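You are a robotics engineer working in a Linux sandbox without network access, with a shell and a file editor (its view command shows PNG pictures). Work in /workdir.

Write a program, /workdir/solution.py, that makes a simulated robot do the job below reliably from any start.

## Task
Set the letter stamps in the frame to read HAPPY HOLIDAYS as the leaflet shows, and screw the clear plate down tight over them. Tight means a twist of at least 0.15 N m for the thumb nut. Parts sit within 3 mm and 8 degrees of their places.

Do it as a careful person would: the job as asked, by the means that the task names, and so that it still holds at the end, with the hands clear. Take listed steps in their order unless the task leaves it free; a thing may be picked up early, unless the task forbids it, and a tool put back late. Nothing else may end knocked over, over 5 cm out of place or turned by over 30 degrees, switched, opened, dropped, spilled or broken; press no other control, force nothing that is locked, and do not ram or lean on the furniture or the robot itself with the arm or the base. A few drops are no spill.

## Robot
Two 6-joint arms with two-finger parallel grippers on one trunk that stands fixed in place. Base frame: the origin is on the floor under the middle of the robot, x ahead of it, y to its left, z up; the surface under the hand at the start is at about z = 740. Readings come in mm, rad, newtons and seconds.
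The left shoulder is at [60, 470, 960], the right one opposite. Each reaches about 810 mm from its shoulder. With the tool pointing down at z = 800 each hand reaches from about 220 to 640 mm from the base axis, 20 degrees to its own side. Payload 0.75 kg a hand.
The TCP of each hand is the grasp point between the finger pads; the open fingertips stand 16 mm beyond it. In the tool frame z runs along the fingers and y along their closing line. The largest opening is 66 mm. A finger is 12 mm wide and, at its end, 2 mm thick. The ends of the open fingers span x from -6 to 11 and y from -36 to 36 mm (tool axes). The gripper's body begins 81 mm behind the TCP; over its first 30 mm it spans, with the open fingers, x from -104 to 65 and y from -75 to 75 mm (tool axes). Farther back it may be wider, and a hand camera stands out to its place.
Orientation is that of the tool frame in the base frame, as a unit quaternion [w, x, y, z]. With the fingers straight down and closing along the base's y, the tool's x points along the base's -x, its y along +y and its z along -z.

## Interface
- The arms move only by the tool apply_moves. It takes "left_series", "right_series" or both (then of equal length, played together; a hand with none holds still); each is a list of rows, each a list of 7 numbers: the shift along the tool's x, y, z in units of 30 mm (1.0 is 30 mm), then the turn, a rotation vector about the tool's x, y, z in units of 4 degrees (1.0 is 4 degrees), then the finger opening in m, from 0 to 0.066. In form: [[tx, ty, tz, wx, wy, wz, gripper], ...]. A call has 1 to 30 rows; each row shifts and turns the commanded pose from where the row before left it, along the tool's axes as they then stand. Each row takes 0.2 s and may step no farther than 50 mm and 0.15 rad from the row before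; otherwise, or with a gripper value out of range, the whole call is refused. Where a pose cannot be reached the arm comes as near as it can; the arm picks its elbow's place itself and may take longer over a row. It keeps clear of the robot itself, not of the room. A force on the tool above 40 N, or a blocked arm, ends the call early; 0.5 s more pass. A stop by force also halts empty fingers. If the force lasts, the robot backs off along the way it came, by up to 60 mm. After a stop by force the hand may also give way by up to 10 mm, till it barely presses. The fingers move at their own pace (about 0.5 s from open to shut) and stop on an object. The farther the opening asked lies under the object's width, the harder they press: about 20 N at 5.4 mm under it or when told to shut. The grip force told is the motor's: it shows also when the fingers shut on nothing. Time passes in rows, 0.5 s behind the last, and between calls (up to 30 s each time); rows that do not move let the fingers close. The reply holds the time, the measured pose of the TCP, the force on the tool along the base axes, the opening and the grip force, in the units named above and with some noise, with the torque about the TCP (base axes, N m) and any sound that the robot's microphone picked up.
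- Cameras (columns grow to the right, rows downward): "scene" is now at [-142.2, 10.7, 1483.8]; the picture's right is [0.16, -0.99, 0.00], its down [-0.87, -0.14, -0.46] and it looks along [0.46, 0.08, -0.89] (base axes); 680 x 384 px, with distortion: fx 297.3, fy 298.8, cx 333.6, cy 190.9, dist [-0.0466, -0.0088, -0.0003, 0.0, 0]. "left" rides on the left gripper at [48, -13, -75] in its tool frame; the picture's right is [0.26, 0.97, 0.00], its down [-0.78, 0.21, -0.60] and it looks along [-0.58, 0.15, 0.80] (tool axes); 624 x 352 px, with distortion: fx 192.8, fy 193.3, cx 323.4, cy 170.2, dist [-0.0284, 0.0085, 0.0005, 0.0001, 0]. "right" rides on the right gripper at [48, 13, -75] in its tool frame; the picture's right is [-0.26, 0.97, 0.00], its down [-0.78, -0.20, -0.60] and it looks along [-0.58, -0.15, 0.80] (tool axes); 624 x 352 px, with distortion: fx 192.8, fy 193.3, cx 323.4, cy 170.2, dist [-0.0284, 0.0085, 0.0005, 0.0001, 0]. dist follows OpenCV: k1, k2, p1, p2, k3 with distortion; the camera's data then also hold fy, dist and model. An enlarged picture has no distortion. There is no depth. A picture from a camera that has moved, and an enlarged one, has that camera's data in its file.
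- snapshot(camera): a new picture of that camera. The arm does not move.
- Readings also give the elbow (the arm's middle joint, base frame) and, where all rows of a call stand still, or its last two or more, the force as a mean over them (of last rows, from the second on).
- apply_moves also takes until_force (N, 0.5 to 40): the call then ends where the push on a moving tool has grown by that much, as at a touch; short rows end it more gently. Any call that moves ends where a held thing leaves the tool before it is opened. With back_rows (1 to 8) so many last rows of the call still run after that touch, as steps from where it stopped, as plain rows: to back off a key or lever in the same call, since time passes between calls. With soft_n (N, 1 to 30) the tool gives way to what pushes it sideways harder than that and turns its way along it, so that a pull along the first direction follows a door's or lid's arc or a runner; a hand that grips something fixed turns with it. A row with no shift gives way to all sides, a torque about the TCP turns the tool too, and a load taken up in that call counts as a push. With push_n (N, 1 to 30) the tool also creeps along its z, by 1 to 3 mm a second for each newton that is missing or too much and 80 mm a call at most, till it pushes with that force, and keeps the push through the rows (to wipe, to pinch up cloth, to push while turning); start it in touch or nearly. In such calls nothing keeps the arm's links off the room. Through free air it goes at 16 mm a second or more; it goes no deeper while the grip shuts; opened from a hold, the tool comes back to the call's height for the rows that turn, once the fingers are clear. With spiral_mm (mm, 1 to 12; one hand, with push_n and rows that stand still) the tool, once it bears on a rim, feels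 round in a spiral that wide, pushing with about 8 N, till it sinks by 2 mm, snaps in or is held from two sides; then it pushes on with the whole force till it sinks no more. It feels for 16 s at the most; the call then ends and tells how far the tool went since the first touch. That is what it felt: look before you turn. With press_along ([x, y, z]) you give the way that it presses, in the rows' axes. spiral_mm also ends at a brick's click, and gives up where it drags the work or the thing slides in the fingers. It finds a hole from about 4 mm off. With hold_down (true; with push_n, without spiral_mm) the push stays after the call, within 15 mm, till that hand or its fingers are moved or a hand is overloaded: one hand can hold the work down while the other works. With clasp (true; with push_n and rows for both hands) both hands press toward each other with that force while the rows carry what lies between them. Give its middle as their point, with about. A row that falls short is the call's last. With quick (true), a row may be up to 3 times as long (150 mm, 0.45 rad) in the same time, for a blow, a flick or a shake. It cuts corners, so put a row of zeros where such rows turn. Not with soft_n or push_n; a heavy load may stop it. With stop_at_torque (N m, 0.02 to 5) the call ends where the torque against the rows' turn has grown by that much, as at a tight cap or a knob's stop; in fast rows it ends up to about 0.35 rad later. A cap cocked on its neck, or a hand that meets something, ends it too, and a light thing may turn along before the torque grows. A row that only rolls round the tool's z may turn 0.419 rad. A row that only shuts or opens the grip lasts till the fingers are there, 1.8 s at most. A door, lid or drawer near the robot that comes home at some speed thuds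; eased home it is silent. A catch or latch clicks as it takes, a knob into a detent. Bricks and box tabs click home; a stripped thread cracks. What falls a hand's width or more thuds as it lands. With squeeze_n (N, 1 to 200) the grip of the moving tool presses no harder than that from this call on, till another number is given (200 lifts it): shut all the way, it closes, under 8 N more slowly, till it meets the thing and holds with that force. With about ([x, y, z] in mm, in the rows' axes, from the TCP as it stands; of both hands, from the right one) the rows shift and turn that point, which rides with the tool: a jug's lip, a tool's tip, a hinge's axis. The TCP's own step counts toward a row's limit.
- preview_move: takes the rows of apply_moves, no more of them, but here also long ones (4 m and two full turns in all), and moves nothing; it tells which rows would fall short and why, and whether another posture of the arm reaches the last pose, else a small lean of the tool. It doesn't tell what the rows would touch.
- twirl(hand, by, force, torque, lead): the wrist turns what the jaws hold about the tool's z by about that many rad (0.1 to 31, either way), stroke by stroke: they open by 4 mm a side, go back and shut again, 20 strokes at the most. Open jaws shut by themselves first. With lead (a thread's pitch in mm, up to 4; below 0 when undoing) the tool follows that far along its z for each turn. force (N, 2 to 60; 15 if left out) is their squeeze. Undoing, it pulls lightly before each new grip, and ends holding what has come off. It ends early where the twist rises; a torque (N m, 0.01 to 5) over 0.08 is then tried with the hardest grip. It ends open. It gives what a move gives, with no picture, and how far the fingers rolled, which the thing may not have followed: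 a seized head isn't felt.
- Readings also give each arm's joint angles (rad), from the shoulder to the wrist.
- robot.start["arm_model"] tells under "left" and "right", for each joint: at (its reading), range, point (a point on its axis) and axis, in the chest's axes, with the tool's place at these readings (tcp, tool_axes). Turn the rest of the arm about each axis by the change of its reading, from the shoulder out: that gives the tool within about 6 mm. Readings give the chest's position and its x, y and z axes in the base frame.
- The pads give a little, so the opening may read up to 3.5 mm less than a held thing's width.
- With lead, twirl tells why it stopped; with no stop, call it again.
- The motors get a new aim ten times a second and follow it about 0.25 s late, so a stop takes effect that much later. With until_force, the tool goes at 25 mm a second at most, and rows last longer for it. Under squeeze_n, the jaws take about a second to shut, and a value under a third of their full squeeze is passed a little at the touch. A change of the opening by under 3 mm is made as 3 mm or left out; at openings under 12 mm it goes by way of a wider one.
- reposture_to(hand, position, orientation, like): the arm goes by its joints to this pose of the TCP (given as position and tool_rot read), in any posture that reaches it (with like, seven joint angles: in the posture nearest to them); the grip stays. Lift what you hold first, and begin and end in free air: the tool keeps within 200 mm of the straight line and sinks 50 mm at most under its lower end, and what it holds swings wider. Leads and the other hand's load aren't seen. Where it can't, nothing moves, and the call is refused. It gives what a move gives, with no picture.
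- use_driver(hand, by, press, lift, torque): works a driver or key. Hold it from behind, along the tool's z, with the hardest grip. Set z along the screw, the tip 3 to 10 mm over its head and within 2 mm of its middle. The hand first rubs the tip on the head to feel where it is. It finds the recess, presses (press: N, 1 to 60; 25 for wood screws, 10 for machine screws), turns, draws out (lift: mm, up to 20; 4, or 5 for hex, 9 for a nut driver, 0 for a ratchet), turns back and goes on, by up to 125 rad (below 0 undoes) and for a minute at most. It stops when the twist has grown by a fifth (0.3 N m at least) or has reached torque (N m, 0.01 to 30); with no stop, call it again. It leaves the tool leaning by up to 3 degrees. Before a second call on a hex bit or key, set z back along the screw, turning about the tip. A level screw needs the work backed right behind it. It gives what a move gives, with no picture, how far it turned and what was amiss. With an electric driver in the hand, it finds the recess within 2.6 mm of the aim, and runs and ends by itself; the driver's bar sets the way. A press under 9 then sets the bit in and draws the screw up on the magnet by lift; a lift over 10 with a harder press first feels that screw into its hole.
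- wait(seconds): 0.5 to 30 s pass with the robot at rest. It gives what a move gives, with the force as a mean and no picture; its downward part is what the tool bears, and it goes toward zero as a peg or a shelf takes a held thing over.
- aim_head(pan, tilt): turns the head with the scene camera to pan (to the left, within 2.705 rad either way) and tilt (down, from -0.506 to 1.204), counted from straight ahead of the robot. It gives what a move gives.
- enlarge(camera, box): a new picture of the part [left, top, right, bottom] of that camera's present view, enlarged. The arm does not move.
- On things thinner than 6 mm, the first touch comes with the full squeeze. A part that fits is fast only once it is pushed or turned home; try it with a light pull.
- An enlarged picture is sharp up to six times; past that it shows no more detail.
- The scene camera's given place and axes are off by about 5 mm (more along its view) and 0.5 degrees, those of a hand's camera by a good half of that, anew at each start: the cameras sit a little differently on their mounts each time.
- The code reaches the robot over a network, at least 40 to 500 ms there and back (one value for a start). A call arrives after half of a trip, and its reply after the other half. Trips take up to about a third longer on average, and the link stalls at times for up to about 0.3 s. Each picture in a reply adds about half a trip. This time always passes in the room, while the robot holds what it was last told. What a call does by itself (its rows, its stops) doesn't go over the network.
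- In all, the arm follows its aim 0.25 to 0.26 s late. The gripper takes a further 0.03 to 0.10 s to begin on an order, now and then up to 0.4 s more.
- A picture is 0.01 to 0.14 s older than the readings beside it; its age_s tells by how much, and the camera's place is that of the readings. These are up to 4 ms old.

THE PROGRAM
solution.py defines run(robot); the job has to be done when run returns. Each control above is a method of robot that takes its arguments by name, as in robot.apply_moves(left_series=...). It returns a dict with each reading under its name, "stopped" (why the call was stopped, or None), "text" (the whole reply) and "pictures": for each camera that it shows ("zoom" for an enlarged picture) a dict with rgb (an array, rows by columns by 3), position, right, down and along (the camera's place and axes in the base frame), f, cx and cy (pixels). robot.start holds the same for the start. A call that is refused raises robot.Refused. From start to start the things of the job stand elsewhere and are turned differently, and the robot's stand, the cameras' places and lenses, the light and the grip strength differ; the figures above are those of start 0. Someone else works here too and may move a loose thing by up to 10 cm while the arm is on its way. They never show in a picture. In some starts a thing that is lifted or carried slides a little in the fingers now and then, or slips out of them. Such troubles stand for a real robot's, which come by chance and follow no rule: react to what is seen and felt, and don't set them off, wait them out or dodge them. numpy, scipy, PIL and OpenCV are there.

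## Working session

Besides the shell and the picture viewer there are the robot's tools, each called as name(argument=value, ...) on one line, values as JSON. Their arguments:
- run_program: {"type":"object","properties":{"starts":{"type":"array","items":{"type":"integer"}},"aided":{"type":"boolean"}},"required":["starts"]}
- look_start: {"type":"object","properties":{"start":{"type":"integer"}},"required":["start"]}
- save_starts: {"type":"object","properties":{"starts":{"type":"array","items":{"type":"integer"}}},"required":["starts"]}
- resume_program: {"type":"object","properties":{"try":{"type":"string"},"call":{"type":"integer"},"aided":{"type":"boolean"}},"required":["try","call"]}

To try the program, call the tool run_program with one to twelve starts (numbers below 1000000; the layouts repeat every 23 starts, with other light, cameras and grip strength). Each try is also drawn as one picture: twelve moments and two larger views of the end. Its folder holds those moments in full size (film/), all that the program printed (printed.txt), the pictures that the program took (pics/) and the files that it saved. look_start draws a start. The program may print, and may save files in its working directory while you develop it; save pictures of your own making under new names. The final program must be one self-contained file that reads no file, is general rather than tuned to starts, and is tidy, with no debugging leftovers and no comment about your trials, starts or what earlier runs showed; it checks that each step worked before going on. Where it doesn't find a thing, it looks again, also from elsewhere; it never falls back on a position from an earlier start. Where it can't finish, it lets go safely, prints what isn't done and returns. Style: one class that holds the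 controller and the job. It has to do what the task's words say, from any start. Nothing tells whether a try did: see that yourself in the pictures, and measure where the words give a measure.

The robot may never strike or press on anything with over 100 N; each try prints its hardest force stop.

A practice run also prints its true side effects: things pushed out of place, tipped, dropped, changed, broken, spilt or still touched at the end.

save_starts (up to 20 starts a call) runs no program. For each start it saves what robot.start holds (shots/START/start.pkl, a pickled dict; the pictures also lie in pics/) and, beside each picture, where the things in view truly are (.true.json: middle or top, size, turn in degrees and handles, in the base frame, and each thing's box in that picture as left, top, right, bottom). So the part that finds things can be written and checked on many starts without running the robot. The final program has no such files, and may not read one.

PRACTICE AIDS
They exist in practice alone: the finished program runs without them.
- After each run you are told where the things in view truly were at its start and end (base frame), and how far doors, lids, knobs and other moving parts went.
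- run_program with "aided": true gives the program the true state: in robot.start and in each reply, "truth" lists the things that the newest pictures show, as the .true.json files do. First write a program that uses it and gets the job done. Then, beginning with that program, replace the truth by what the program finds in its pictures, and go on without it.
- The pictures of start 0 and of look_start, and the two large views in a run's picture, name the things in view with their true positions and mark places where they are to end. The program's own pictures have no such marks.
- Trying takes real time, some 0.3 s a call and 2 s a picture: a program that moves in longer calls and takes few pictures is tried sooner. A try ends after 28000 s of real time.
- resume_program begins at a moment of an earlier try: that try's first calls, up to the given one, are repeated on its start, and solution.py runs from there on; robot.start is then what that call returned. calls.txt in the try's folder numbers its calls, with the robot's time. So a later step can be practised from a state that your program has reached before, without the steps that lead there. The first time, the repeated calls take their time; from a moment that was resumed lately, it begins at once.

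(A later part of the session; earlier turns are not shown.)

```bash
cd /workdir; ls -R runs/003_start0; cat runs/003_start0/calls.txt; cut -c1-600 runs/003_start0/printed.txt | head -60
```

```text
runs/003_start0:
calls.txt
film
film.png
pics
printed.txt
solution.py

runs/003_start0/film:
00_0s.png
01_0s.png
02_0s.png
03_2s.png
04_2s.png
05_2s.png
06_2s.png
07_2s.png
08_2s.png
09_6s.png
10_6s.png
11_6s.png

runs/003_start0/pics:
000_left.json
000_left.png
000_right.json
000_right.png
000_scene.json
000_scene.png
002_scene.json
002_scene.png
003_zoom.json
003_zoom.png
004_zoom.json
004_zoom.png
005_zoom.json
005_zoom.png
006_zoom.json
006_zoom.png
007_zoom.json
007_zoom.png
008_zoom.json
008_zoom.png
009_zoom.json
009_zoom.png
010_zoom.json
010_zoom.png
011_zoom.json
011_zoom.png
012_zoom.json
012_zoom.png
013_zoom.json
013_zoom.png
1 1.4 s aim_head
2 1.7 s snapshot
3 2.1 s enlarge
4 2.5 s enlarge
5 2.9 s enlarge
6 3.3 s enlarge
7 3.7 s enlarge
8 4.0 s enlarge
9 4.4 s enlarge
10 4.8 s enlarge
11 5.2 s enlarge
12 5.8 s enlarge
13 6.2 s enlarge
[{'name': 'stamp frame', 'centre': [495.0, -1.0, 764.0], 'size': [230.0, 90.0, 48.0], 'yaw': 164.0, 'tilt': 0, 'foot_top_z': [740.0, 787.0]}, {'name': 'red letter stamp', 'centre': [661.0, 150.0, 755.0], 'size': [18.0, 18.0, 30.0], 'yaw': 31.0, 'tilt': 0, 'foot_top_z': [740.0, 770.0]}, {'name': 'red letter stamp', 'centre': [600.0, 304.0, 764.0], 'size': [18.0, 18.0, 30.0], 'yaw': -90.0, 'tilt': 0, 'foot_top_z': [749.0, 779.0]}, {'name': 'blue letter stamp', 'centre': [600.0, 256.0, 764.0], 'size': [18.0, 18.0, 30.0], 'yaw': -90.0, 'tilt': 0, 'foot_top_z': [749.0, 779.0]}, {'name': 'green lett
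time_s: 1.4
left_position: [366.7, 252.9, 1033.3]
left_tool_rot: [-0.004, 0.0, 1.0, 0.003]
left_wrist_force: [-0.8, 1.2, -0.9]
left_wrist_torque: [-0.09, -0.04, -0.01]
left_finger_gap: 65.9
left_gripper_force: 0.0
left_joint angles: [0.616, 0.065, 0.0, 1.581, 0.0, 1.506, 0.614]
left_elbow: [124.1, 424.0, 1255.0]
right_position: [346.0, -74.3, 1023.3]
right_tool_rot: [-0.004, -0.002, 1.0, -0.005]
right_wrist_force: [-0.6, -1.0, -1.1]
right_wrist_torque: [0.02, -0.01, -0.04]
right_finger_gap: 65.9
right_gripper_force: 0.0
right_joint angles: [0.944, 0.483, 0.0, 1.004, 0.002, 1.669, 0.939]
right_elbow: [172.9, -314.0, 1197.9]
chest position: [0.2, 0.1, 959.9]
chest axes: [[1.0, 0.0, 0.0], [0.0, 1.0, 0.0], [0.0, 0.0, 1.0]]
head pan, tilt: [0.0, 0.801] dict_keys([])
taken
3.84 times; it has an f, cx and cy of its own {'position': array([-1.2390e+02,  1.0000e-01,  1.5052e+03]), 'right': array([ 3.e-04, -1.e+00,  0.e+00]), 'down': array([-7.18e-01, -2.00e-04, -6.96e-01]), 'along': array([ 6.96e-01,  2.00e-04, -7.18e-01]), 'f': 1142.5, 'cx': 334.6, 'cy': 349.9, 'age_s': 0.119, 'rgb': (385, 680, 3)}
6.41 times; it has an f, cx and cy of its own {'position': array([-1.2390e+02,  1.0000e-01,  1.5052e+03]), 'right': array([ 3.e-04, -1.e+00,  0.e+00]), 'down': array([-7.18e-01, -2.00e-04, -6.96e-01]), 'along': array([ 6.96e-01,  2.00e-04, -7.18e-01]), 'f': 1904.8, 'cx': 491.9, 'cy': 518.1, 'age_s': 0.109, 'rgb': (385, 680, 3)}
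6.40 times; it has an f, cx and cy of its own {'position': array([-1.2390e+02,  1.0000e-01,  1.5052e+03]), 'right': array([ 3.e-04, -1.e+00,  0.e+00]), 'down': array([-7.18e-01, -2.00e-04, -6.96e-01]), 'along': array([ 6.96e-01,  2.00e-04, -7.18e-01]), 'f': 1901.6, 'cx': 137.7, 'cy': 517.9, 'age_s': 0.122, 'rgb': (385, 680, 3)}
4.24 times; it has an f, cx and cy of its own {'position': array([-1.2390e+02,  1.0000e-01,  1.5052e+03]), 'right': array([ 3.e-04, -1.e+00,  0.e+00]), 'down': array([-7.18e-01, -2.00e-04, -6.96e-01]), 'along': array([ 6.96e-01,  2.00e-04, -7.18e-01]), 'f': 1262.0, 'cx': 670.9, 'cy': 89.1, 'age_s': 0.109, 'rgb': (385, 680, 3)}
4.27 times; it has an f, cx and cy of its own {'position': array([-1.2390e+02,  1.0000e-01,  1.5052e+03]), 'right': array([ 3.e-04, -1.e+00,  0.e+00]), 'down': array([-7.18e-01, -2.00e-04, -6.96e-01]), 'along': array([ 6.96e-01,  2.00e-04, -7.18e-01]), 'f': 1270.6, 'cx': 241.3, 'cy': 89.2, 'age_s': 0.123, 'rgb': (385, 680, 3)}
4.22 times; it has an f, cx and cy of its own {'position': array([-1.2390e+02,  1.0000e-01,  1.5052e+03]), 'right': array([ 3.e-04, -1.e+00,  0.e+00]), 'down': array([-7.18e-01, -2.00e-04, -6.96e-01]), 'along': array([ 6.96e-01,  2.00e-04, -7.18e-01]), 'f': 1253.6, 'cx': -143.7, 'cy': 88.9, 'age_s': 0.103, 'rgb': (385, 680, 3)}
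1.95 times; it has an f, cx and cy of its own {'position': array([ 298.2,  -60.6, 1098.3]), 'right': array([ 0.2524,  0.9676, -0.0118]), 'down': array([ 0.7814, -0.1967,  0.5923]), 'along': array([ 0.5708, -0.1588, -0.8057]), 'f': 376.6, 'cx': 26.6, 'cy': -13.5, 'age_s': 0.121, 'rgb': (350, 624, 3)}
3.81 times; it has an f, cx and cy of its own {'position': array([ 298.2,  -60.6, 1098.3]), 'right': array([ 0.2524,  0.9676, -0.0118]), 'down': array([ 0.7814, -0.1967,  0.5923]), 'along': array([ 0.5708, -0.1588, -0.8057]), 'f': 734.3, 'cx': 53.2, 'cy': -113.5, 'age_s': 0.102, 'rgb': (350, 624, 3)}
2.47 times; it has an f, cx and cy of its own {'position': array([ 298.2,  -60.6, 1098.3]), 'right': array([ 0.2524,  0.9676, -0.0118]), 'down': array([ 0.7814, -0.1967,  0.5923]), 'along': array([ 0.5708, -0.1588, -0.8057]), 'f': 476.2, 'cx': 139.9, 'cy': 276.2, 'age_s': 0.105, 'rgb': (350, 624, 3)}
3.47 times; it has an f, cx and cy of its own {'position': array([ 298.2,  -60.6, 1098.3]), 'right': array([ 0.2524,  0.9676, -0.0117]), 'down': array([ 0.7814, -0.1967,  0.5923]), 'along': array([ 0.5708, -0.1587, -0.8057]), 'f': 668.5, 'cx': 499.7, 'cy': 211.1, 'age_s': 0.106, 'rgb': (350, 624, 3)}
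3.11 times; it has an f, cx and cy of its own {'position': array([ 298.2,  -60.6, 1098.3]), 'right': array([ 0.2524,  0.9676, -0.0117]), 'down': array([ 0.7814, -0.1966,  0.5923]), 'along': array([ 0.5708, -0.1587, -0.8057]), 'f': 598.8, 'cx': -405.9, 'cy': 477.0, 'age_s': 0.103, 'rgb': (350, 624, 3)}
```

View /workdir/runs/003_start0/film.png

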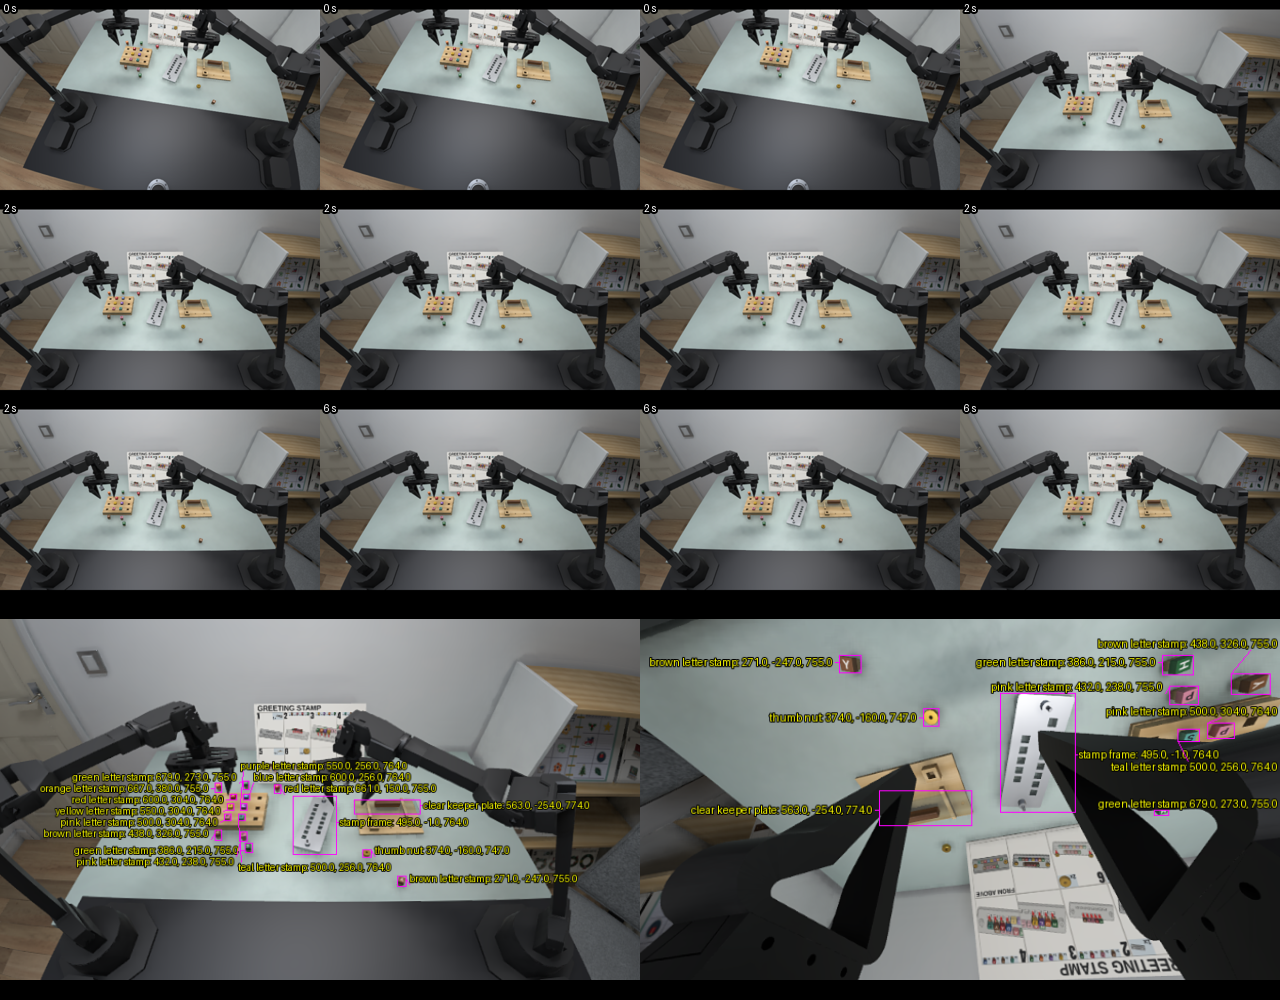

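```bash
cd /workdir; mkdir -p tools view; cat > tools/mont.py <<'EOF'
import sys,cv2,numpy as np
def mont(files,out,cols=2,scale=1.0,rot=False):
    ims=[cv2.imread(f) for f in files]
    if rot: ims=[i[::-1,::-1].copy() for i in ims]
    ims=[cv2.resize(i,None,fx=scale,fy=scale,interpolation=cv2.INTER_CUBIC if scale>1 else cv2.INTER_AREA) for i in ims]
    h=max(i.shape[0] for i in ims); w=max(i.shape[1] for i in ims)
    rows=(len(ims)+cols-1)//cols
    M=np.zeros((rows*h,cols*w,3),np.uint8)
    for k,i in enumerate(ims):
        i=i.copy()
        cv2.putText(i,files[k].split('/')[-1][:-4],(3,12),0,0.45,(0,255,255),1)
        M[k//cols*h:k//cols*h+i.shape[0],k%cols*w:k%cols*w+i.shape[1]]=i
    cv2.imwrite(out,M)
if __name__=='__main__':
    a=sys.argv
    mont(a[4:],a[1],int(a[2]),abs(float(a[3])),float(a[3])<0)
EOF
P=runs/003_start0/pics; python3 tools/mont.py view/a.png 2 1 $P/00[3-8]_zoom.png; python3 tools/mont.py view/b.png 2 -1 $P/009_zoom.png $P/01*_zoom.png
```

```text
(no output)
```

View /workdir/view/a.png

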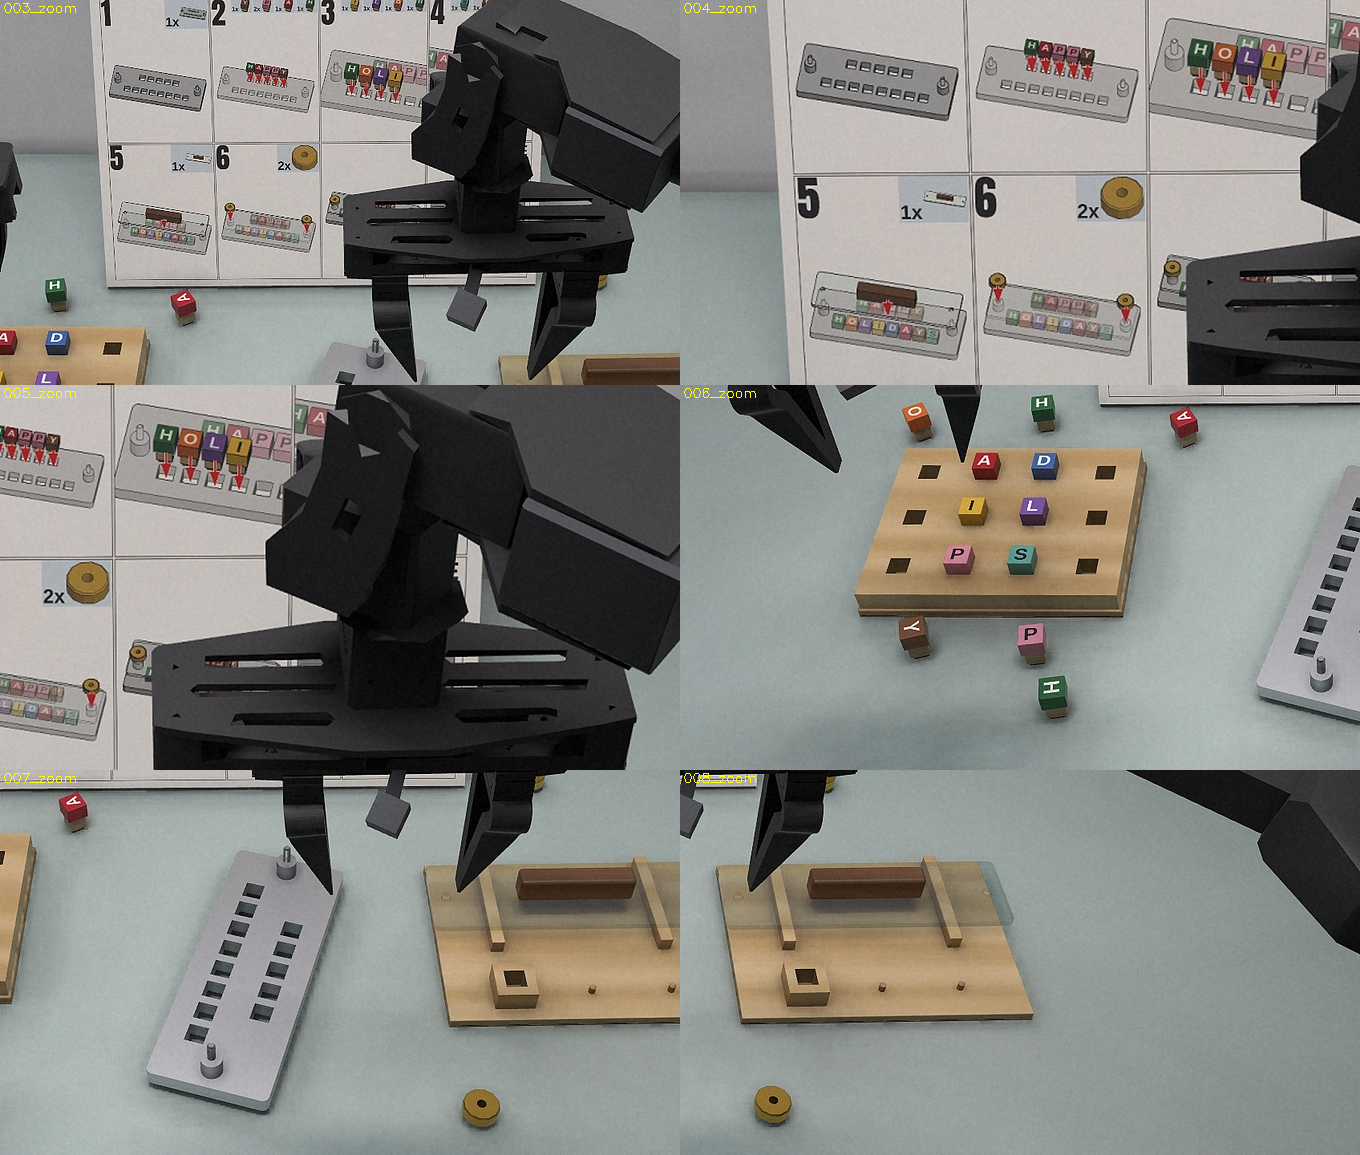

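View /workdir/view/b.png

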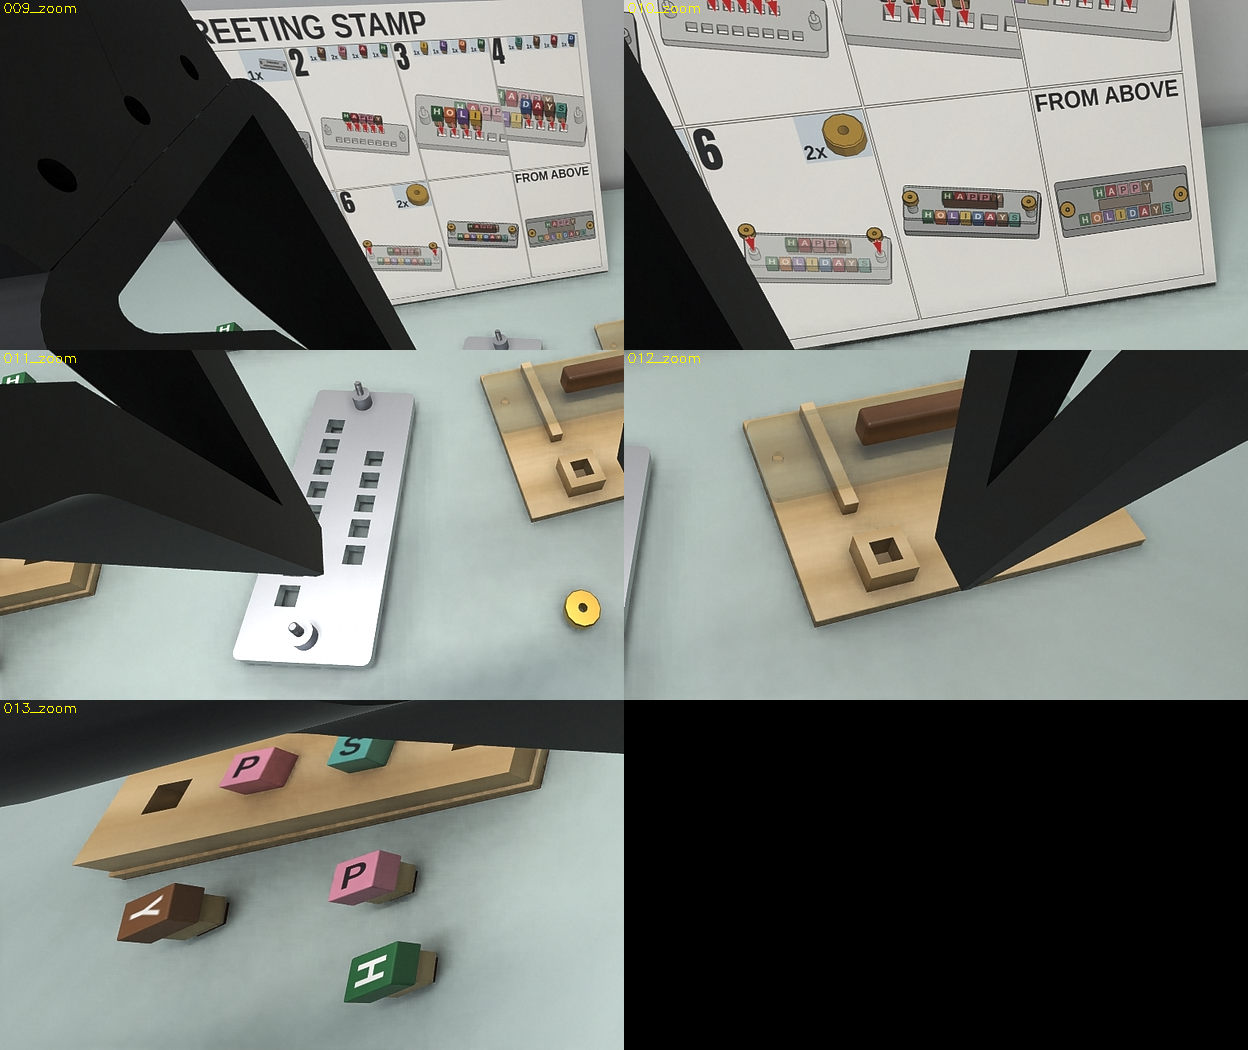

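```bash
cd /workdir
cat > solution.py <<'EOF'
import numpy as np, os, time, sys, pickle
from scipy.spatial.transform import Rotation as R
np.set_printoptions(precision=2,suppress=True,linewidth=200)
def rot(q): return R.from_quat([q[1],q[2],q[3],q[0]]).as_matrix()
def down(yaw,lean=0):
    return R.from_euler('z',yaw,degrees=True).as_matrix()@R.from_euler('y',-lean,degrees=True).as_matrix()@np.diag([-1.,1,-1])
class A:
    def __init__(s,robot):
        s.robot=robot; s.r=robot.start
        s.cmd={h:(np.array(s.r[h+'_position']),rot(s.r[h+'_tool_rot'])) for h in('left','right')}
        s.g={'left':0.066,'right':0.066}
    def go(s,h,p,M,g=None,step=30,hold=0,**kw):
        p0,M0=s.cmd[h]; p=np.array(p,float)
        if g is not None: s.g[h]=g
        rv=R.from_matrix(M0.T@M).as_rotvec()
        n=int(max(1,np.ceil(np.linalg.norm(p-p0)/step),np.ceil(np.linalg.norm(rv)/0.14)))
        rows=[]
        for i in range(n):
            Mi=M0@R.from_rotvec(rv*i/n).as_matrix()
            rows.append([*(Mi.T@(p-p0)/n/30),*(np.degrees(rv)/n/4),s.g[h]])
        rows+=[[0,0,0,0,0,0,s.g[h]]]*hold
        t=time.time()
        s.r=s.robot.apply_moves(**{h+'_series':rows},**kw)
        s.cmd[h]=(p,M)
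        e=np.array(s.r[h+'_position'])-p
        er=np.degrees(R.from_matrix(rot(s.r[h+'_tool_rot'])@M.T).as_rotvec())
        print(h,p,'err',e,er,'F',s.r[h+'_wrist_force'],'q',s.r[h+'_joint angles'],'t',s.r['time_s'],list(s.r['pictures']),s.r['stopped'],'wall %.1f'%(time.time()-t))
def run(robot):
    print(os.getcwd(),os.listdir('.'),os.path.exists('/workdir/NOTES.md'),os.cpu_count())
    a=A(robot)
    robot.aim_head(pan=0.0,tilt=0.8)
    a.go('left',[250,480,1000],down(0))
    print(a.r['text'])
    a.go('right',[250,-480,1000],down(0))
    robot.snapshot(camera='scene')
    robot.enlarge(camera='scene',box=[275,105,390,170])
    robot.enlarge(camera='scene',box=[275,135,390,200])
    for i in range(3): a.go('left',[250,480,1000],down(0))
    a.go('left',[400,300,900],down(0))
    for i in range(2): a.go('left',[400,300,900],down(0))
    for i in range(6): a.go('left',[400+i+1,300,900],down(0))
    for i in range(6): a.go('left',[405-i,300,900],down(0))
    for i in range(4): a.go('left',[400,300,900+i+1],down(0))
    for i in range(4): a.go('left',[400,300,903-i],down(0))
    a.go('left',[432,238,830],down(0))
    a.go('left',[432,238,830],down(0),g=0.018,hold=3)
    a.go('left',[432,238,830],down(0),g=0.0,hold=3)
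    a.go('left',[432,238,900],down(0),g=0.066,hold=3)
    a.go('left',[450,50,900],down(-45,15))
    a.go('left',[490,0,860],down(-45,30))
    print(a.r['text'])
    print(robot.preview_move(left_series=[[0,0,0,0,7,0,0.066]])['text'])
EOF
```

```text
(no output)
```

run_program(starts=[0])

```text
start 0: the program ran to its end; ended at 47 s after 39 calls; force stops 0; side effects: none; picture: runs/004_start0/film.png
truly, at the start (base frame, mm): stamp frame middle [495.0, -1.0, 764.0], turned 164.0 degrees; red letter stamp middle [661.0, 150.0, 755.0], turned 31.0 degrees; red letter stamp middle [600.0, 304.0, 764.0], turned -90.0 degrees; blue letter stamp middle [600.0, 256.0, 764.0], turned -90.0 degrees; green letter stamp middle [386.0, 215.0, 755.0], turned -171.0 degrees; green letter stamp middle [679.0, 273.0, 755.0], turned 100.0 degrees; yellow letter stamp middle [550.0, 304.0, 764.0], turned -90.0 degrees; purple letter stamp middle [550.0, 256.0, 764.0], turned -90.0 degrees; orange letter stamp middle [667.0, 380.0, 755.0], turned -149.0 degrees; pink letter stamp middle [432.0, 238.0, 755.0], turned -82.0 degrees; pink letter stamp middle [500.0, 304.0, 764.0], turned -90.0 degrees; teal letter stamp middle [500.0, 256.0, 764.0], turned -90.0 degrees; brown letter stamp middle [438.0, 326.0, 755.0], turned -163.0 degrees; brown letter stamp middle [271.0, -247.0, 755.0], turned 67.0 degrees; clear keeper plate middle [563.0, -254.0, 774.0], turned -89.0 degrees; thumb nut middle [374.0, -160.0, 747.0], turned 15.0 degrees
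truly, at the end (base frame, mm): stamp frame middle [495.0, -1.0, 764.0], turned 164.0 degrees; red letter stamp middle [661.0, 150.0, 755.0], turned 31.0 degrees; red letter stamp middle [600.0, 304.0, 764.0], turned -90.0 degrees; blue letter stamp middle [600.0, 256.0, 764.0], turned -90.0 degrees; green letter stamp middle [386.0, 215.0, 755.0], turned -171.0 degrees; green letter stamp middle [679.0, 273.0, 755.0], turned 100.0 degrees; yellow letter stamp middle [550.0, 304.0, 764.0], turned -90.0 degrees; purple letter stamp middle [550.0, 256.0, 764.0], turned -90.0 degrees; orange letter stamp middle [667.0, 380.0, 755.0], turned -149.0 degrees; pink letter stamp middle [432.0, 238.0, 755.0], turned -82.0 degrees; pink letter stamp middle [500.0, 304.0, 764.0], turned -90.0 degrees; teal letter stamp middle [500.0, 256.0, 764.0], turned -90.0 degrees; brown letter stamp middle [438.0, 326.0, 755.0], turned -163.0 degrees; brown letter stamp middle [271.0, -247.0, 755.0], turned 67.0 degrees; clear keeper plate middle [563.0, -254.0, 774.0], turned -89.0 degrees; thumb nut middle [374.0, -160.0, 747.0], turned 15.0 degrees
, 0.459] t 32.8 [] None wall 0.6
left [400. 300. 902.] err [ 0.4 -0.6 -2.6] [0.   0.46 0.  ] F [3.4, -0.2, 0.3] q [0.463, 0.202, 0.0, 1.864, 0.005, 1.084, 0.459] t 33.8 [] None wall 0.5
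left [400. 300. 901.] err [ 0.3 -0.6 -1.6] [0.   0.46 0.  ] F [2.1, -0.9, 0.7] q [0.463, 0.202, 0.0, 1.866, 0.005, 1.084, 0.459] t 34.8 [] None wall 0.5
left [400. 300. 900.] err [ 0.8 -0.8 -0.6] [-0.11  0.34  0.  ] F [2.3, -0.8, 0.8] q [0.463, 0.202, 0.0, 1.866, 0.005, 1.08, 0.459] t 35.7 [] None wall 0.5
left [432. 238. 830.] err [-0.2  0.8  3.8] [-0.11  0.23  0.  ] F [-6.6, 4.1, 1.9] q [0.555, 0.469, 0.0, 1.691, 0.005, 0.983, 0.552] t 37.3 [] None wall 0.7
left [432. 238. 830.] err [ 0.6 -0.9  3.2] [-0.11  0.11  0.  ] F [-3.6, 3.0, 1.9] q [0.557, 0.475, 0.0, 1.686, 0.003, 0.983, 0.553] t 39.4 [] None wall 1.1
left [432. 238. 830.] err [ 0.9 -1.1  3.1] [-0.23  0.    0.  ] F [-3.5, 2.5, 1.4] q [0.557, 0.475, 0.0, 1.686, 0.003, 0.981, 0.553] t 41.2 [] None wall 0.8
left [432. 238. 900.] err [ -1.5   0.3 -12.3] [ 0.69  1.38 -0.11] F [1.3, -1.2, -4.4] q [0.557, 0.396, 0.0, 1.611, 0.003, 1.162, 0.553] t 43.2 [] None wall 0.9
left [450.  50. 900.] err [0.7 3.4 2.5] [0.48 0.15 0.59] F [-7.1, 7.0, -1.3] q [0.822, 0.649, 0.0, 1.147, -0.017, 1.093, 0.051] t 45.4 [] None wall 1.2
left [490.   0. 860.] err [-0.6  2.5  1.1] [0.83 0.59 0.23] F [-6.9, 8.6, 1.5] q [0.838, 0.782, 0.0, 1.112, -0.044, 0.744, 0.077] t 46.8 [] None wall 0.6
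time_s: 46.8
left_position: [489.4, 2.5, 861.1]
left_tool_rot: [0.232, 0.369, 0.895, -0.094]
left_wrist_force: [-6.9, 8.6, 1.5]
left_wrist_torque: [0.17, 0.19, -0.01]
left_finger_gap: 65.9
left_gripper_force: 0.0
left_joint angles: [0.838, 0.782, 0.0, 1.112, -0.044, 0.744, 0.077]
left_elbow: [230.1, 282.0, 1131.0]
right_position: [248.6, -478.0, 998.8]
right_tool_rot: [-0.001, 0.003, 1.0, 0.008]
right_wrist_force: [0.6, -1.0, -0.5]
right_wrist_torque: [-0.03, -0.02, 0.01]
right_finger_gap: 65.9
right_gripper_force: 0.1
right_joint angles: [-0.059, -0.553, 0.0, 2.285, 0.016, 1.414, -0.058]
right_elbow: [-47.1, -464.0, 1246.9]
left joints allow a turn about the tool's z of: [3.142, -2.967]
chest position: [0.2, 0.1, 959.9]
chest axes: [[1.0, 0.0, 0.0], [0.0, 1.0, 0.0], [0.0, 0.0, 1.0]]
head pan, tilt: [-0.002, 0.799]
left hand would fall short: row 1 (row 1: joint 2 at its end (1 is at the shoulder); short by 2.0 mm and 0.157 rad; no clear posture reaches the last pose from here; it does with the tool turned by [-0.367, -0.367, 0.0] rad about the base axes)
```

```bash
cd /workdir; cut -c1-260 runs/004_start0/printed.txt | head -56; ls runs/004_start0/pics; P=runs/004_start0/pics; python3 tools/mont.py view/a.png 2 1 $P/*_zoom.png $P/004_scene.png
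```

```text
/workdir/runs/004_start0 ['.link', 'solution.py', 'printed.txt', 'pics'] True 2
left [ 250.  480. 1000.] err [ 2.8 -0.9 -0.3] [-0.46 -0.23 -0.23] F [5.0, -0.3, 1.5] q [-0.056, -0.541, 0.0, 2.274, 0.009, 1.407, -0.061] t 3.9 [] None wall 1.3
time_s: 3.9
left_position: [252.8, 479.1, 999.7]
left_tool_rot: [0.002, 0.002, 1.0, -0.004]
left_wrist_force: [5.0, -0.3, 1.5]
left_wrist_torque: [0.06, -0.25, 0.04]
left_finger_gap: 65.9
left_gripper_force: 0.1
left_joint angles: [-0.056, -0.541, 0.0, 2.274, 0.009, 1.407, -0.061]
left_elbow: [-42.8, 464.0, 1248.0]
right_position: [346.0, -74.3, 1023.4]
right_tool_rot: [-0.004, -0.002, 1.0, -0.005]
right_wrist_force: [0.1, -0.6, 0.9]
right_wrist_torque: [0.04, -0.03, -0.01]
right_finger_gap: 65.9
right_gripper_force: 0.1
right_joint angles: [0.944, 0.483, 0.0, 1.004, 0.002, 1.669, 0.939]
right_elbow: [172.9, -314.0, 1197.9]
left joints allow a turn about the tool's z of: [2.967, -3.142]
chest position: [0.2, 0.1, 959.9]
chest axes: [[1.0, 0.0, 0.0], [0.0, 1.0, 0.0], [0.0, 0.0, 1.0]]
head pan, tilt: [-0.002, 0.799]
right [ 250. -480. 1000.] err [ 0.9  2.8 -0.7] [ 0.8   0.11 -0.11] F [6.1, 0.2, 2.4] q [-0.051, -0.545, 0.0, 2.278, 0.014, 1.412, -0.054] t 7.5 [] None wall 1.8
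left [ 250.  480. 1000.] err [ 1.2  0.5 -1.2] [-0.57  0.    0.11] F [4.4, 0.2, 0.8] q [-0.066, -0.545, 0.0, 2.279, 0.01, 1.408, -0.066] t 9.6 [] None wall 0.7
left [ 250.  480. 1000.] err [ 1.   0.5 -1.2] [-0.57  0.    0.11] F [3.9, -1.0, -0.2] q [-0.066, -0.545, 0.0, 2.279, 0.01, 1.408, -0.066] t 10.6 [] None wall 0.5
left [ 250.  480. 1000.] err [ 0.8  0.4 -1.4] [-0.57  0.    0.11] F [4.2, 0.3, 0.4] q [-0.066, -0.545, 0.0, 2.279, 0.01, 1.408, -0.066] t 11.5 [] None wall 0.5
left [400. 300. 900.] err [-3.6  1.5  2. ] [-0.34  0.23  0.  ] F [-6.1, 1.7, 0.3] q [0.461, 0.182, 0.0, 1.885, 0.007, 1.077, 0.457] t 14.1 [] None wall 1.3
left [400. 300. 900.] err [-2.7  0.7  1.9] [-0.34  0.11  0.  ] F [-5.7, 4.0, 0.3] q [0.463, 0.183, 0.0, 1.881, 0.007, 1.077, 0.459] t 15.1 [] None wall 0.7
left [400. 300. 900.] err [-2.5  0.6  2. ] [-0.34  0.11  0.  ] F [-5.8, 3.7, 0.3] q [0.463, 0.183, 0.0, 1.881, 0.007, 1.077, 0.459] t 16.1 [] None wall 0.5
left [401. 300. 900.] err [-2.3 -0.2  1.8] [-0.34  0.    0.  ] F [-6.0, 2.8, 0.0] q [0.463, 0.188, 0.0, 1.876, 0.007, 1.077, 0.459] t 17.0 [] None wall 0.5
left [402. 300. 900.] err [-2.  -0.8  2.5] [-0.46 -0.11  0.  ] F [-6.6, 3.2, -0.7] q [0.463, 0.188, 0.0, 1.873, 0.005, 1.077, 0.459] t 18.0 [] None wall 0.5
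left [403. 300. 900.] err [-2.2 -1.4  2.2] [-0.46 -0.11  0.  ] F [-5.8, 3.6, -0.5] q [0.463, 0.192, 0.0, 1.868, 0.005, 1.077, 0.459] t 19.1 [] None wall 0.5
left [404. 300. 900.] err [-2.5 -1.4  1.5] [-0.46 -0.11  0.  ] F [-6.6, 3.7, -0.8] q [0.463, 0.195, 0.0, 1.866, 0.005, 1.077, 0.459] t 20.0 [] None wall 0.5
left [405. 300. 900.] err [-1.8 -1.5  0.8] [-0.46 -0.11  0.11] F [-6.6, 2.8, -1.3] q [0.461, 0.201, 0.0, 1.861, 0.005, 1.077, 0.459] t 21.0 [] None wall 0.6
left [406. 300. 900.] err [-1.4 -1.9  1.7] [-0.46 -0.23  0.11] F [-7.2, 2.3, -0.8] q [0.461, 0.202, 0.0, 1.855, 0.005, 1.077, 0.457] t 22.0 [] None wall 0.5
left [405. 300. 900.] err [-0.3 -1.9  1.8] [-0.46 -0.23  0.11] F [-5.5, 2.5, -1.0] q [0.461, 0.202, 0.0, 1.855, 0.005, 1.077, 0.457] t 22.9 [] None wall 0.5
left [404. 300. 900.] err [ 0.8 -1.9  1.9] [-0.46 -0.23  0.11] F [-0.9, 0.2, 0.0] q [0.461, 0.202, 0.0, 1.855, 0.005, 1.079, 0.457] t 24.0 [] None wall 0.5
left [403. 300. 900.] err [ 1.8 -1.9  1.8] [-0.46 -0.23  0.11] F [1.6, -0.5, 1.6] q [0.461, 0.202, 0.0, 1.855, 0.005, 1.079, 0.457] t 25.0 [] None wall 0.5
left [402. 300. 900.] err [ 2.3 -1.6  1.4] [-0.46 -0.11  0.11] F [3.2, -0.8, 2.1] q [0.461, 0.202, 0.0, 1.857, 0.005, 1.079, 0.457] t 26.0 [] None wall 0.5
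left [401. 300. 900.] err [ 2.6 -1.4  0.7] [-0.34  0.    0.11] F [3.9, -1.2, 1.8] q [0.461, 0.202, 0.0, 1.859, 0.005, 1.077, 0.457] t 27.0 [] None wall 0.7
left [400. 300. 900.] err [ 2.2 -0.9 -0.5] [-0.23  0.23  0.11] F [3.5, -1.6, 2.2] q [0.461, 0.202, 0.0, 1.862, 0.005, 1.077, 0.457] t 27.9 [] None wall 0.5
left [400. 300. 901.] err [ 1.9 -1.2 -1.6] [-0.23  0.23  0.  ] F [3.9, -1.7, -0.4] q [0.463, 0.202, 0.0, 1.864, 0.005, 1.077, 0.457] t 28.9 [] None wall 0.5
left [400. 300. 902.] err [ 1.7 -1.2 -2.7] [-0.23  0.23  0.  ] F [4.3, -2.4, -0.5] q [0.463, 0.202, 0.0, 1.864, 0.005, 1.077, 0.457] t 29.9 [] None wall 0.5
left [400. 300. 903.] err [ 1.3 -1.  -3.8] [-0.11  0.34  0.  ] F [2.3, -1.6, -1.4] q [0.463, 0.202, 0.0, 1.864, 0.005, 1.079, 0.459] t 30.8 [] None wall 0.5
left [400. 300. 904.] err [ 0.5 -0.6 -4.6] [0.   0.46 0.  ] F [0.9, 0.0, -2.1] q [0.463, 0.202, 0.0, 1.864, 0.005, 1.084, 0.459] t 31.8 [] None wall 0.5
left [400. 300. 903.] err [ 0.5 -0.6 -3.6] [0.   0.46 0.  ] F [4.1, -2.2, -1.0] q [0.463, 0.202, 0.0, 1.864, 0.005, 1.084, 0.459] t 32.8 [] None wall 0.6
left [400. 300. 902.] err [ 0.4 -0.6 -2.6] [0.   0.46 0.  ] F [3.4, -0.2, 0.3] q [0.463, 0.202, 0.0, 1.864, 0.005, 1.084, 0.459] t 33.8 [] None wall 0.5
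left [400. 300. 901.] err [ 0.3 -0.6 -1.6] [0.   0.46 0.  ] F [2.1, -0.9, 0.7] q [0.463, 0.202, 0.0, 1.866, 0.005, 1.084, 0.459] t 34.8 [] None wall 0.5
left [400. 300. 900.] err [ 0.8 -0.8 -0.6] [-0.11  0.34  0.  ] F [2.3, -0.8, 0.8] q [0.463, 0.202, 0.0, 1.866, 0.005, 1.08, 0.459] t 35.7 [] None wall 0.5
left [432. 238. 830.] err [-0.2  0.8  3.8] [-0.11  0.23  0.  ] F [-6.6, 4.1, 1.9] q [0.555, 0.469, 0.0, 1.691, 0.005, 0.983, 0.552] t 37.3 [] None wall 0.7
left [432. 238. 830.] err [ 0.6 -0.9  3.2] [-0.11  0.11  0.  ] F [-3.6, 3.0, 1.9] q [0.557, 0.475, 0.0, 1.686, 0.003, 0.983, 0.553] t 39.4 [] None wall 1.1
left [432. 238. 830.] err [ 0.9 -1.1  3.1] [-0.23  0.    0.  ] F [-3.5, 2.5, 1.4] q [0.557, 0.475, 0.0, 1.686, 0.003, 0.981, 0.553] t 41.2 [] None wall 0.8
left [432. 238. 900.] err [ -1.5   0.3 -12.3] [ 0.69  1.38 -0.11] F [1.3, -1.2, -4.4] q [0.557, 0.396, 0.0, 1.611, 0.003, 1.162, 0.553] t 43.2 [] None wall 0.9
left [450.  50. 900.] err [0.7 3.4 2.5] [0.48 0.15 0.59] F [-7.1, 7.0, -1.3] q [0.822, 0.649, 0.0, 1.147, -0.017, 1.093, 0.051] t 45.4 [] None wall 1.2
left [490.   0. 860.] err [-0.6  2.5  1.1] [0.83 0.59 0.23] F [-6.9, 8.6, 1.5] q [0.838, 0.782, 0.0, 1.112, -0.044, 0.744, 0.077] t 46.8 [] None wall 0.6
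000_left.json
000_left.png
000_right.json
000_right.png
000_scene.json
000_scene.png
005_scene.json
005_scene.png
006_zoom.json
006_zoom.png
007_zoom.json
007_zoom.png[ WARN:0@0.025] global loadsave.cpp:275 findDecoder imread_('runs/004_start0/pics/004_scene.png'): can't open/read file: check file path/integrity
Traceback (most recent call last):
  File "/workdir/tools/mont.py", line 16, in <module>
    mont(a[4:],a[1],int(a[2]),abs(float(a[3])),float(a[3])<0)
    ~~~~^^^^^^^^^^^^^^^^^^^^^^^^^^^^^^^^^^^^^^^^^^^^^^^^^^^^^
  File "/workdir/tools/mont.py", line 5, in mont
    ims=[cv2.resize(i,None,fx=scale,fy=scale,interpolation=cv2.INTER_CUBIC if scale>1 else cv2.INTER_AREA) for i in ims]
         ~~~~~~~~~~^^^^^^^^^^^^^^^^^^^^^^^^^^^^^^^^^^^^^^^^^^^^^^^^^^^^^^^^^^^^^^^^^^^^^^^^^^^^^^^^^^^^^^^
cv2.error: OpenCV(4.12.0) /io/opencv/modules/imgproc/src/resize.cpp:4208: error: (-215:Assertion failed) !ssize.empty() in function 'resize'
```

View /workdir/view/a.png

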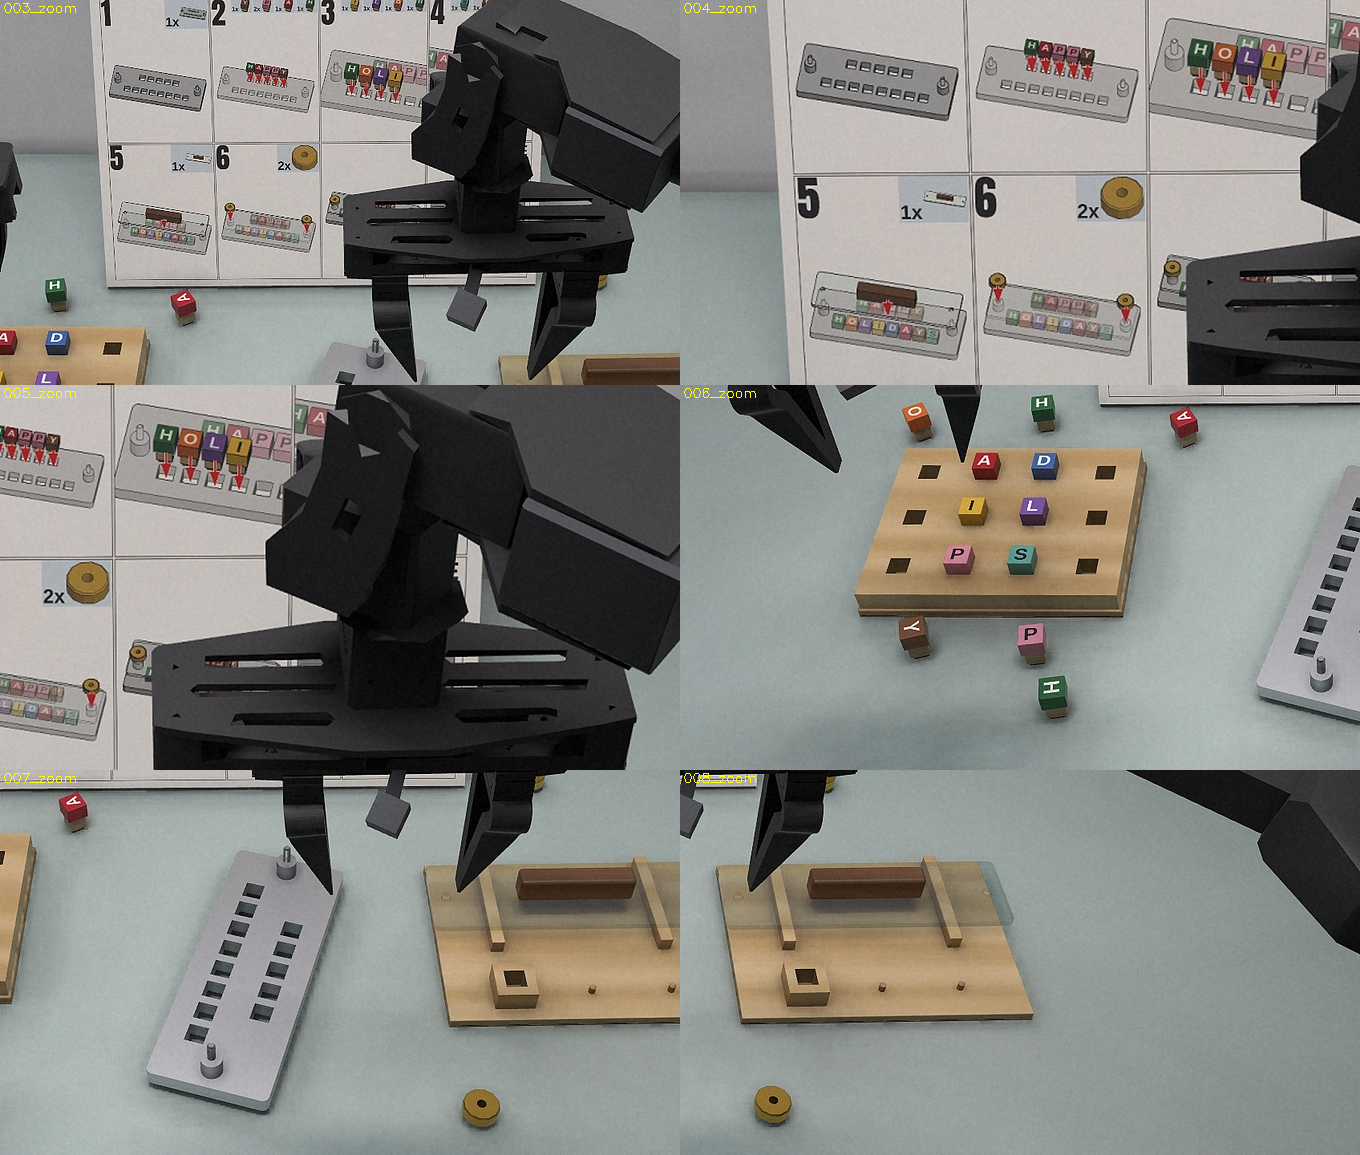

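```bash
cd /workdir; P=runs/004_start0/pics; python3 tools/mont.py view/a.png 2 1 $P/*_zoom.png $P/005_scene.png runs/004_start0/film/11*.png
```

```text
(no output)
```

View /workdir/view/a.png

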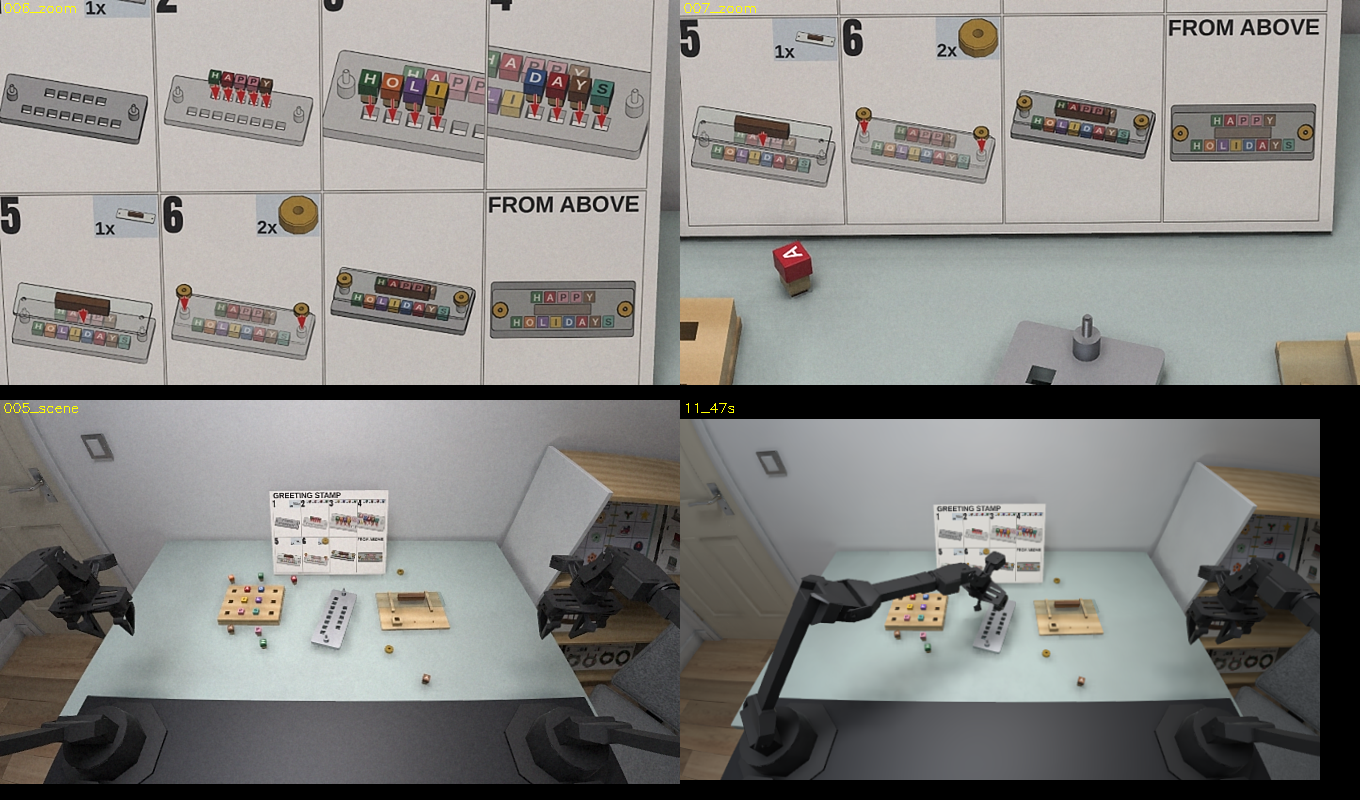

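```bash
cd /workdir; mkdir -p dev; cat > dev/base.py <<'EOF'
import numpy as np, os, time, sys, pickle
from scipy.spatial.transform import Rotation as R
np.set_printoptions(precision=2,suppress=True,linewidth=200)
def rot(q): return R.from_quat([q[1],q[2],q[3],q[0]]).as_matrix()
def down(yaw,lean=0):
    return R.from_euler('z',yaw,degrees=True).as_matrix()@R.from_euler('y',-lean,degrees=True).as_matrix()@np.diag([-1.,1,-1])
class A:
    def __init__(s,robot):
        s.robot=robot; s.r=robot.start; s.n=0
        s.cmd={h:(np.array(s.r[h+'_position']),rot(s.r[h+'_tool_rot'])) for h in('left','right')}
        s.g={'left':0.066,'right':0.066}
    def go(s,h,p,M,g=None,step=30,hold=0,quiet=False,**kw):
        p0,M0=s.cmd[h]; p=np.array(p,float)
        if g is not None: s.g[h]=g
        rv=R.from_matrix(M0.T@M).as_rotvec()
        n=int(max(1,np.ceil(np.linalg.norm(p-p0)/step),np.ceil(np.linalg.norm(rv)/0.14)))
        rows=[]
        for i in range(n):
            Mi=M0@R.from_rotvec(rv*i/n).as_matrix()
            rows.append([*(Mi.T@(p-p0)/n/30),*(np.degrees(rv)/n/4),s.g[h]])
        rows+=[[0,0,0,0,0,0,s.g[h]]]*hold
        t=time.time()
        s.r=s.robot.apply_moves(**{h+'_series':rows},**kw)
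        s.cmd[h]=(p,M)
        e=np.array(s.r[h+'_position'])-p
        er=np.degrees(R.from_matrix(rot(s.r[h+'_tool_rot'])@M.T).as_rotvec())
        if not quiet: print(h,p,'err',e,er,'F',s.r[h+'_wrist_force'],'gap',s.r[h+'_finger_gap'],s.r[h+'_gripper_force'],'t',s.r['time_s'],s.r['stopped'])
    def save(s,name,pic):
        d=dict(pic=pic,r={k:v for k,v in s.r.items() if k!='pictures'})
        pickle.dump(d,open(name+'.pkl','wb'))
    def snap(s,cam,name,box=None):
        r=s.robot.snapshot(camera=cam) if box is None else s.robot.enlarge(camera=cam,box=box)
        p=r['pictures'][cam if box is None else 'zoom']
        s.save(name,p); s.last=r
        return p
EOF
cat > solution.py <<'EOF'
import sys; sys.path.insert(0,'/workdir/dev')
from base import *
def run(robot):
    a=A(robot)
    robot.aim_head(pan=0.05,tilt=0.9)
    a.go('left',[150,700,1030],down(45),quiet=True)
    a.go('right',[150,-700,1030],down(-45),quiet=True)
    a.snap('scene','full')
    k=0
    for y0 in (115,205):
        for x0 in (130,265,400):
            t=time.time();a.snap('scene','t%d'%k,[x0,y0,x0+170,y0+96]);k+=1
    pickle.dump({k:v for k,v in a.last.items() if k!='pictures'},open('last.pkl','wb'))
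EOF
```

```text
(no output)
```

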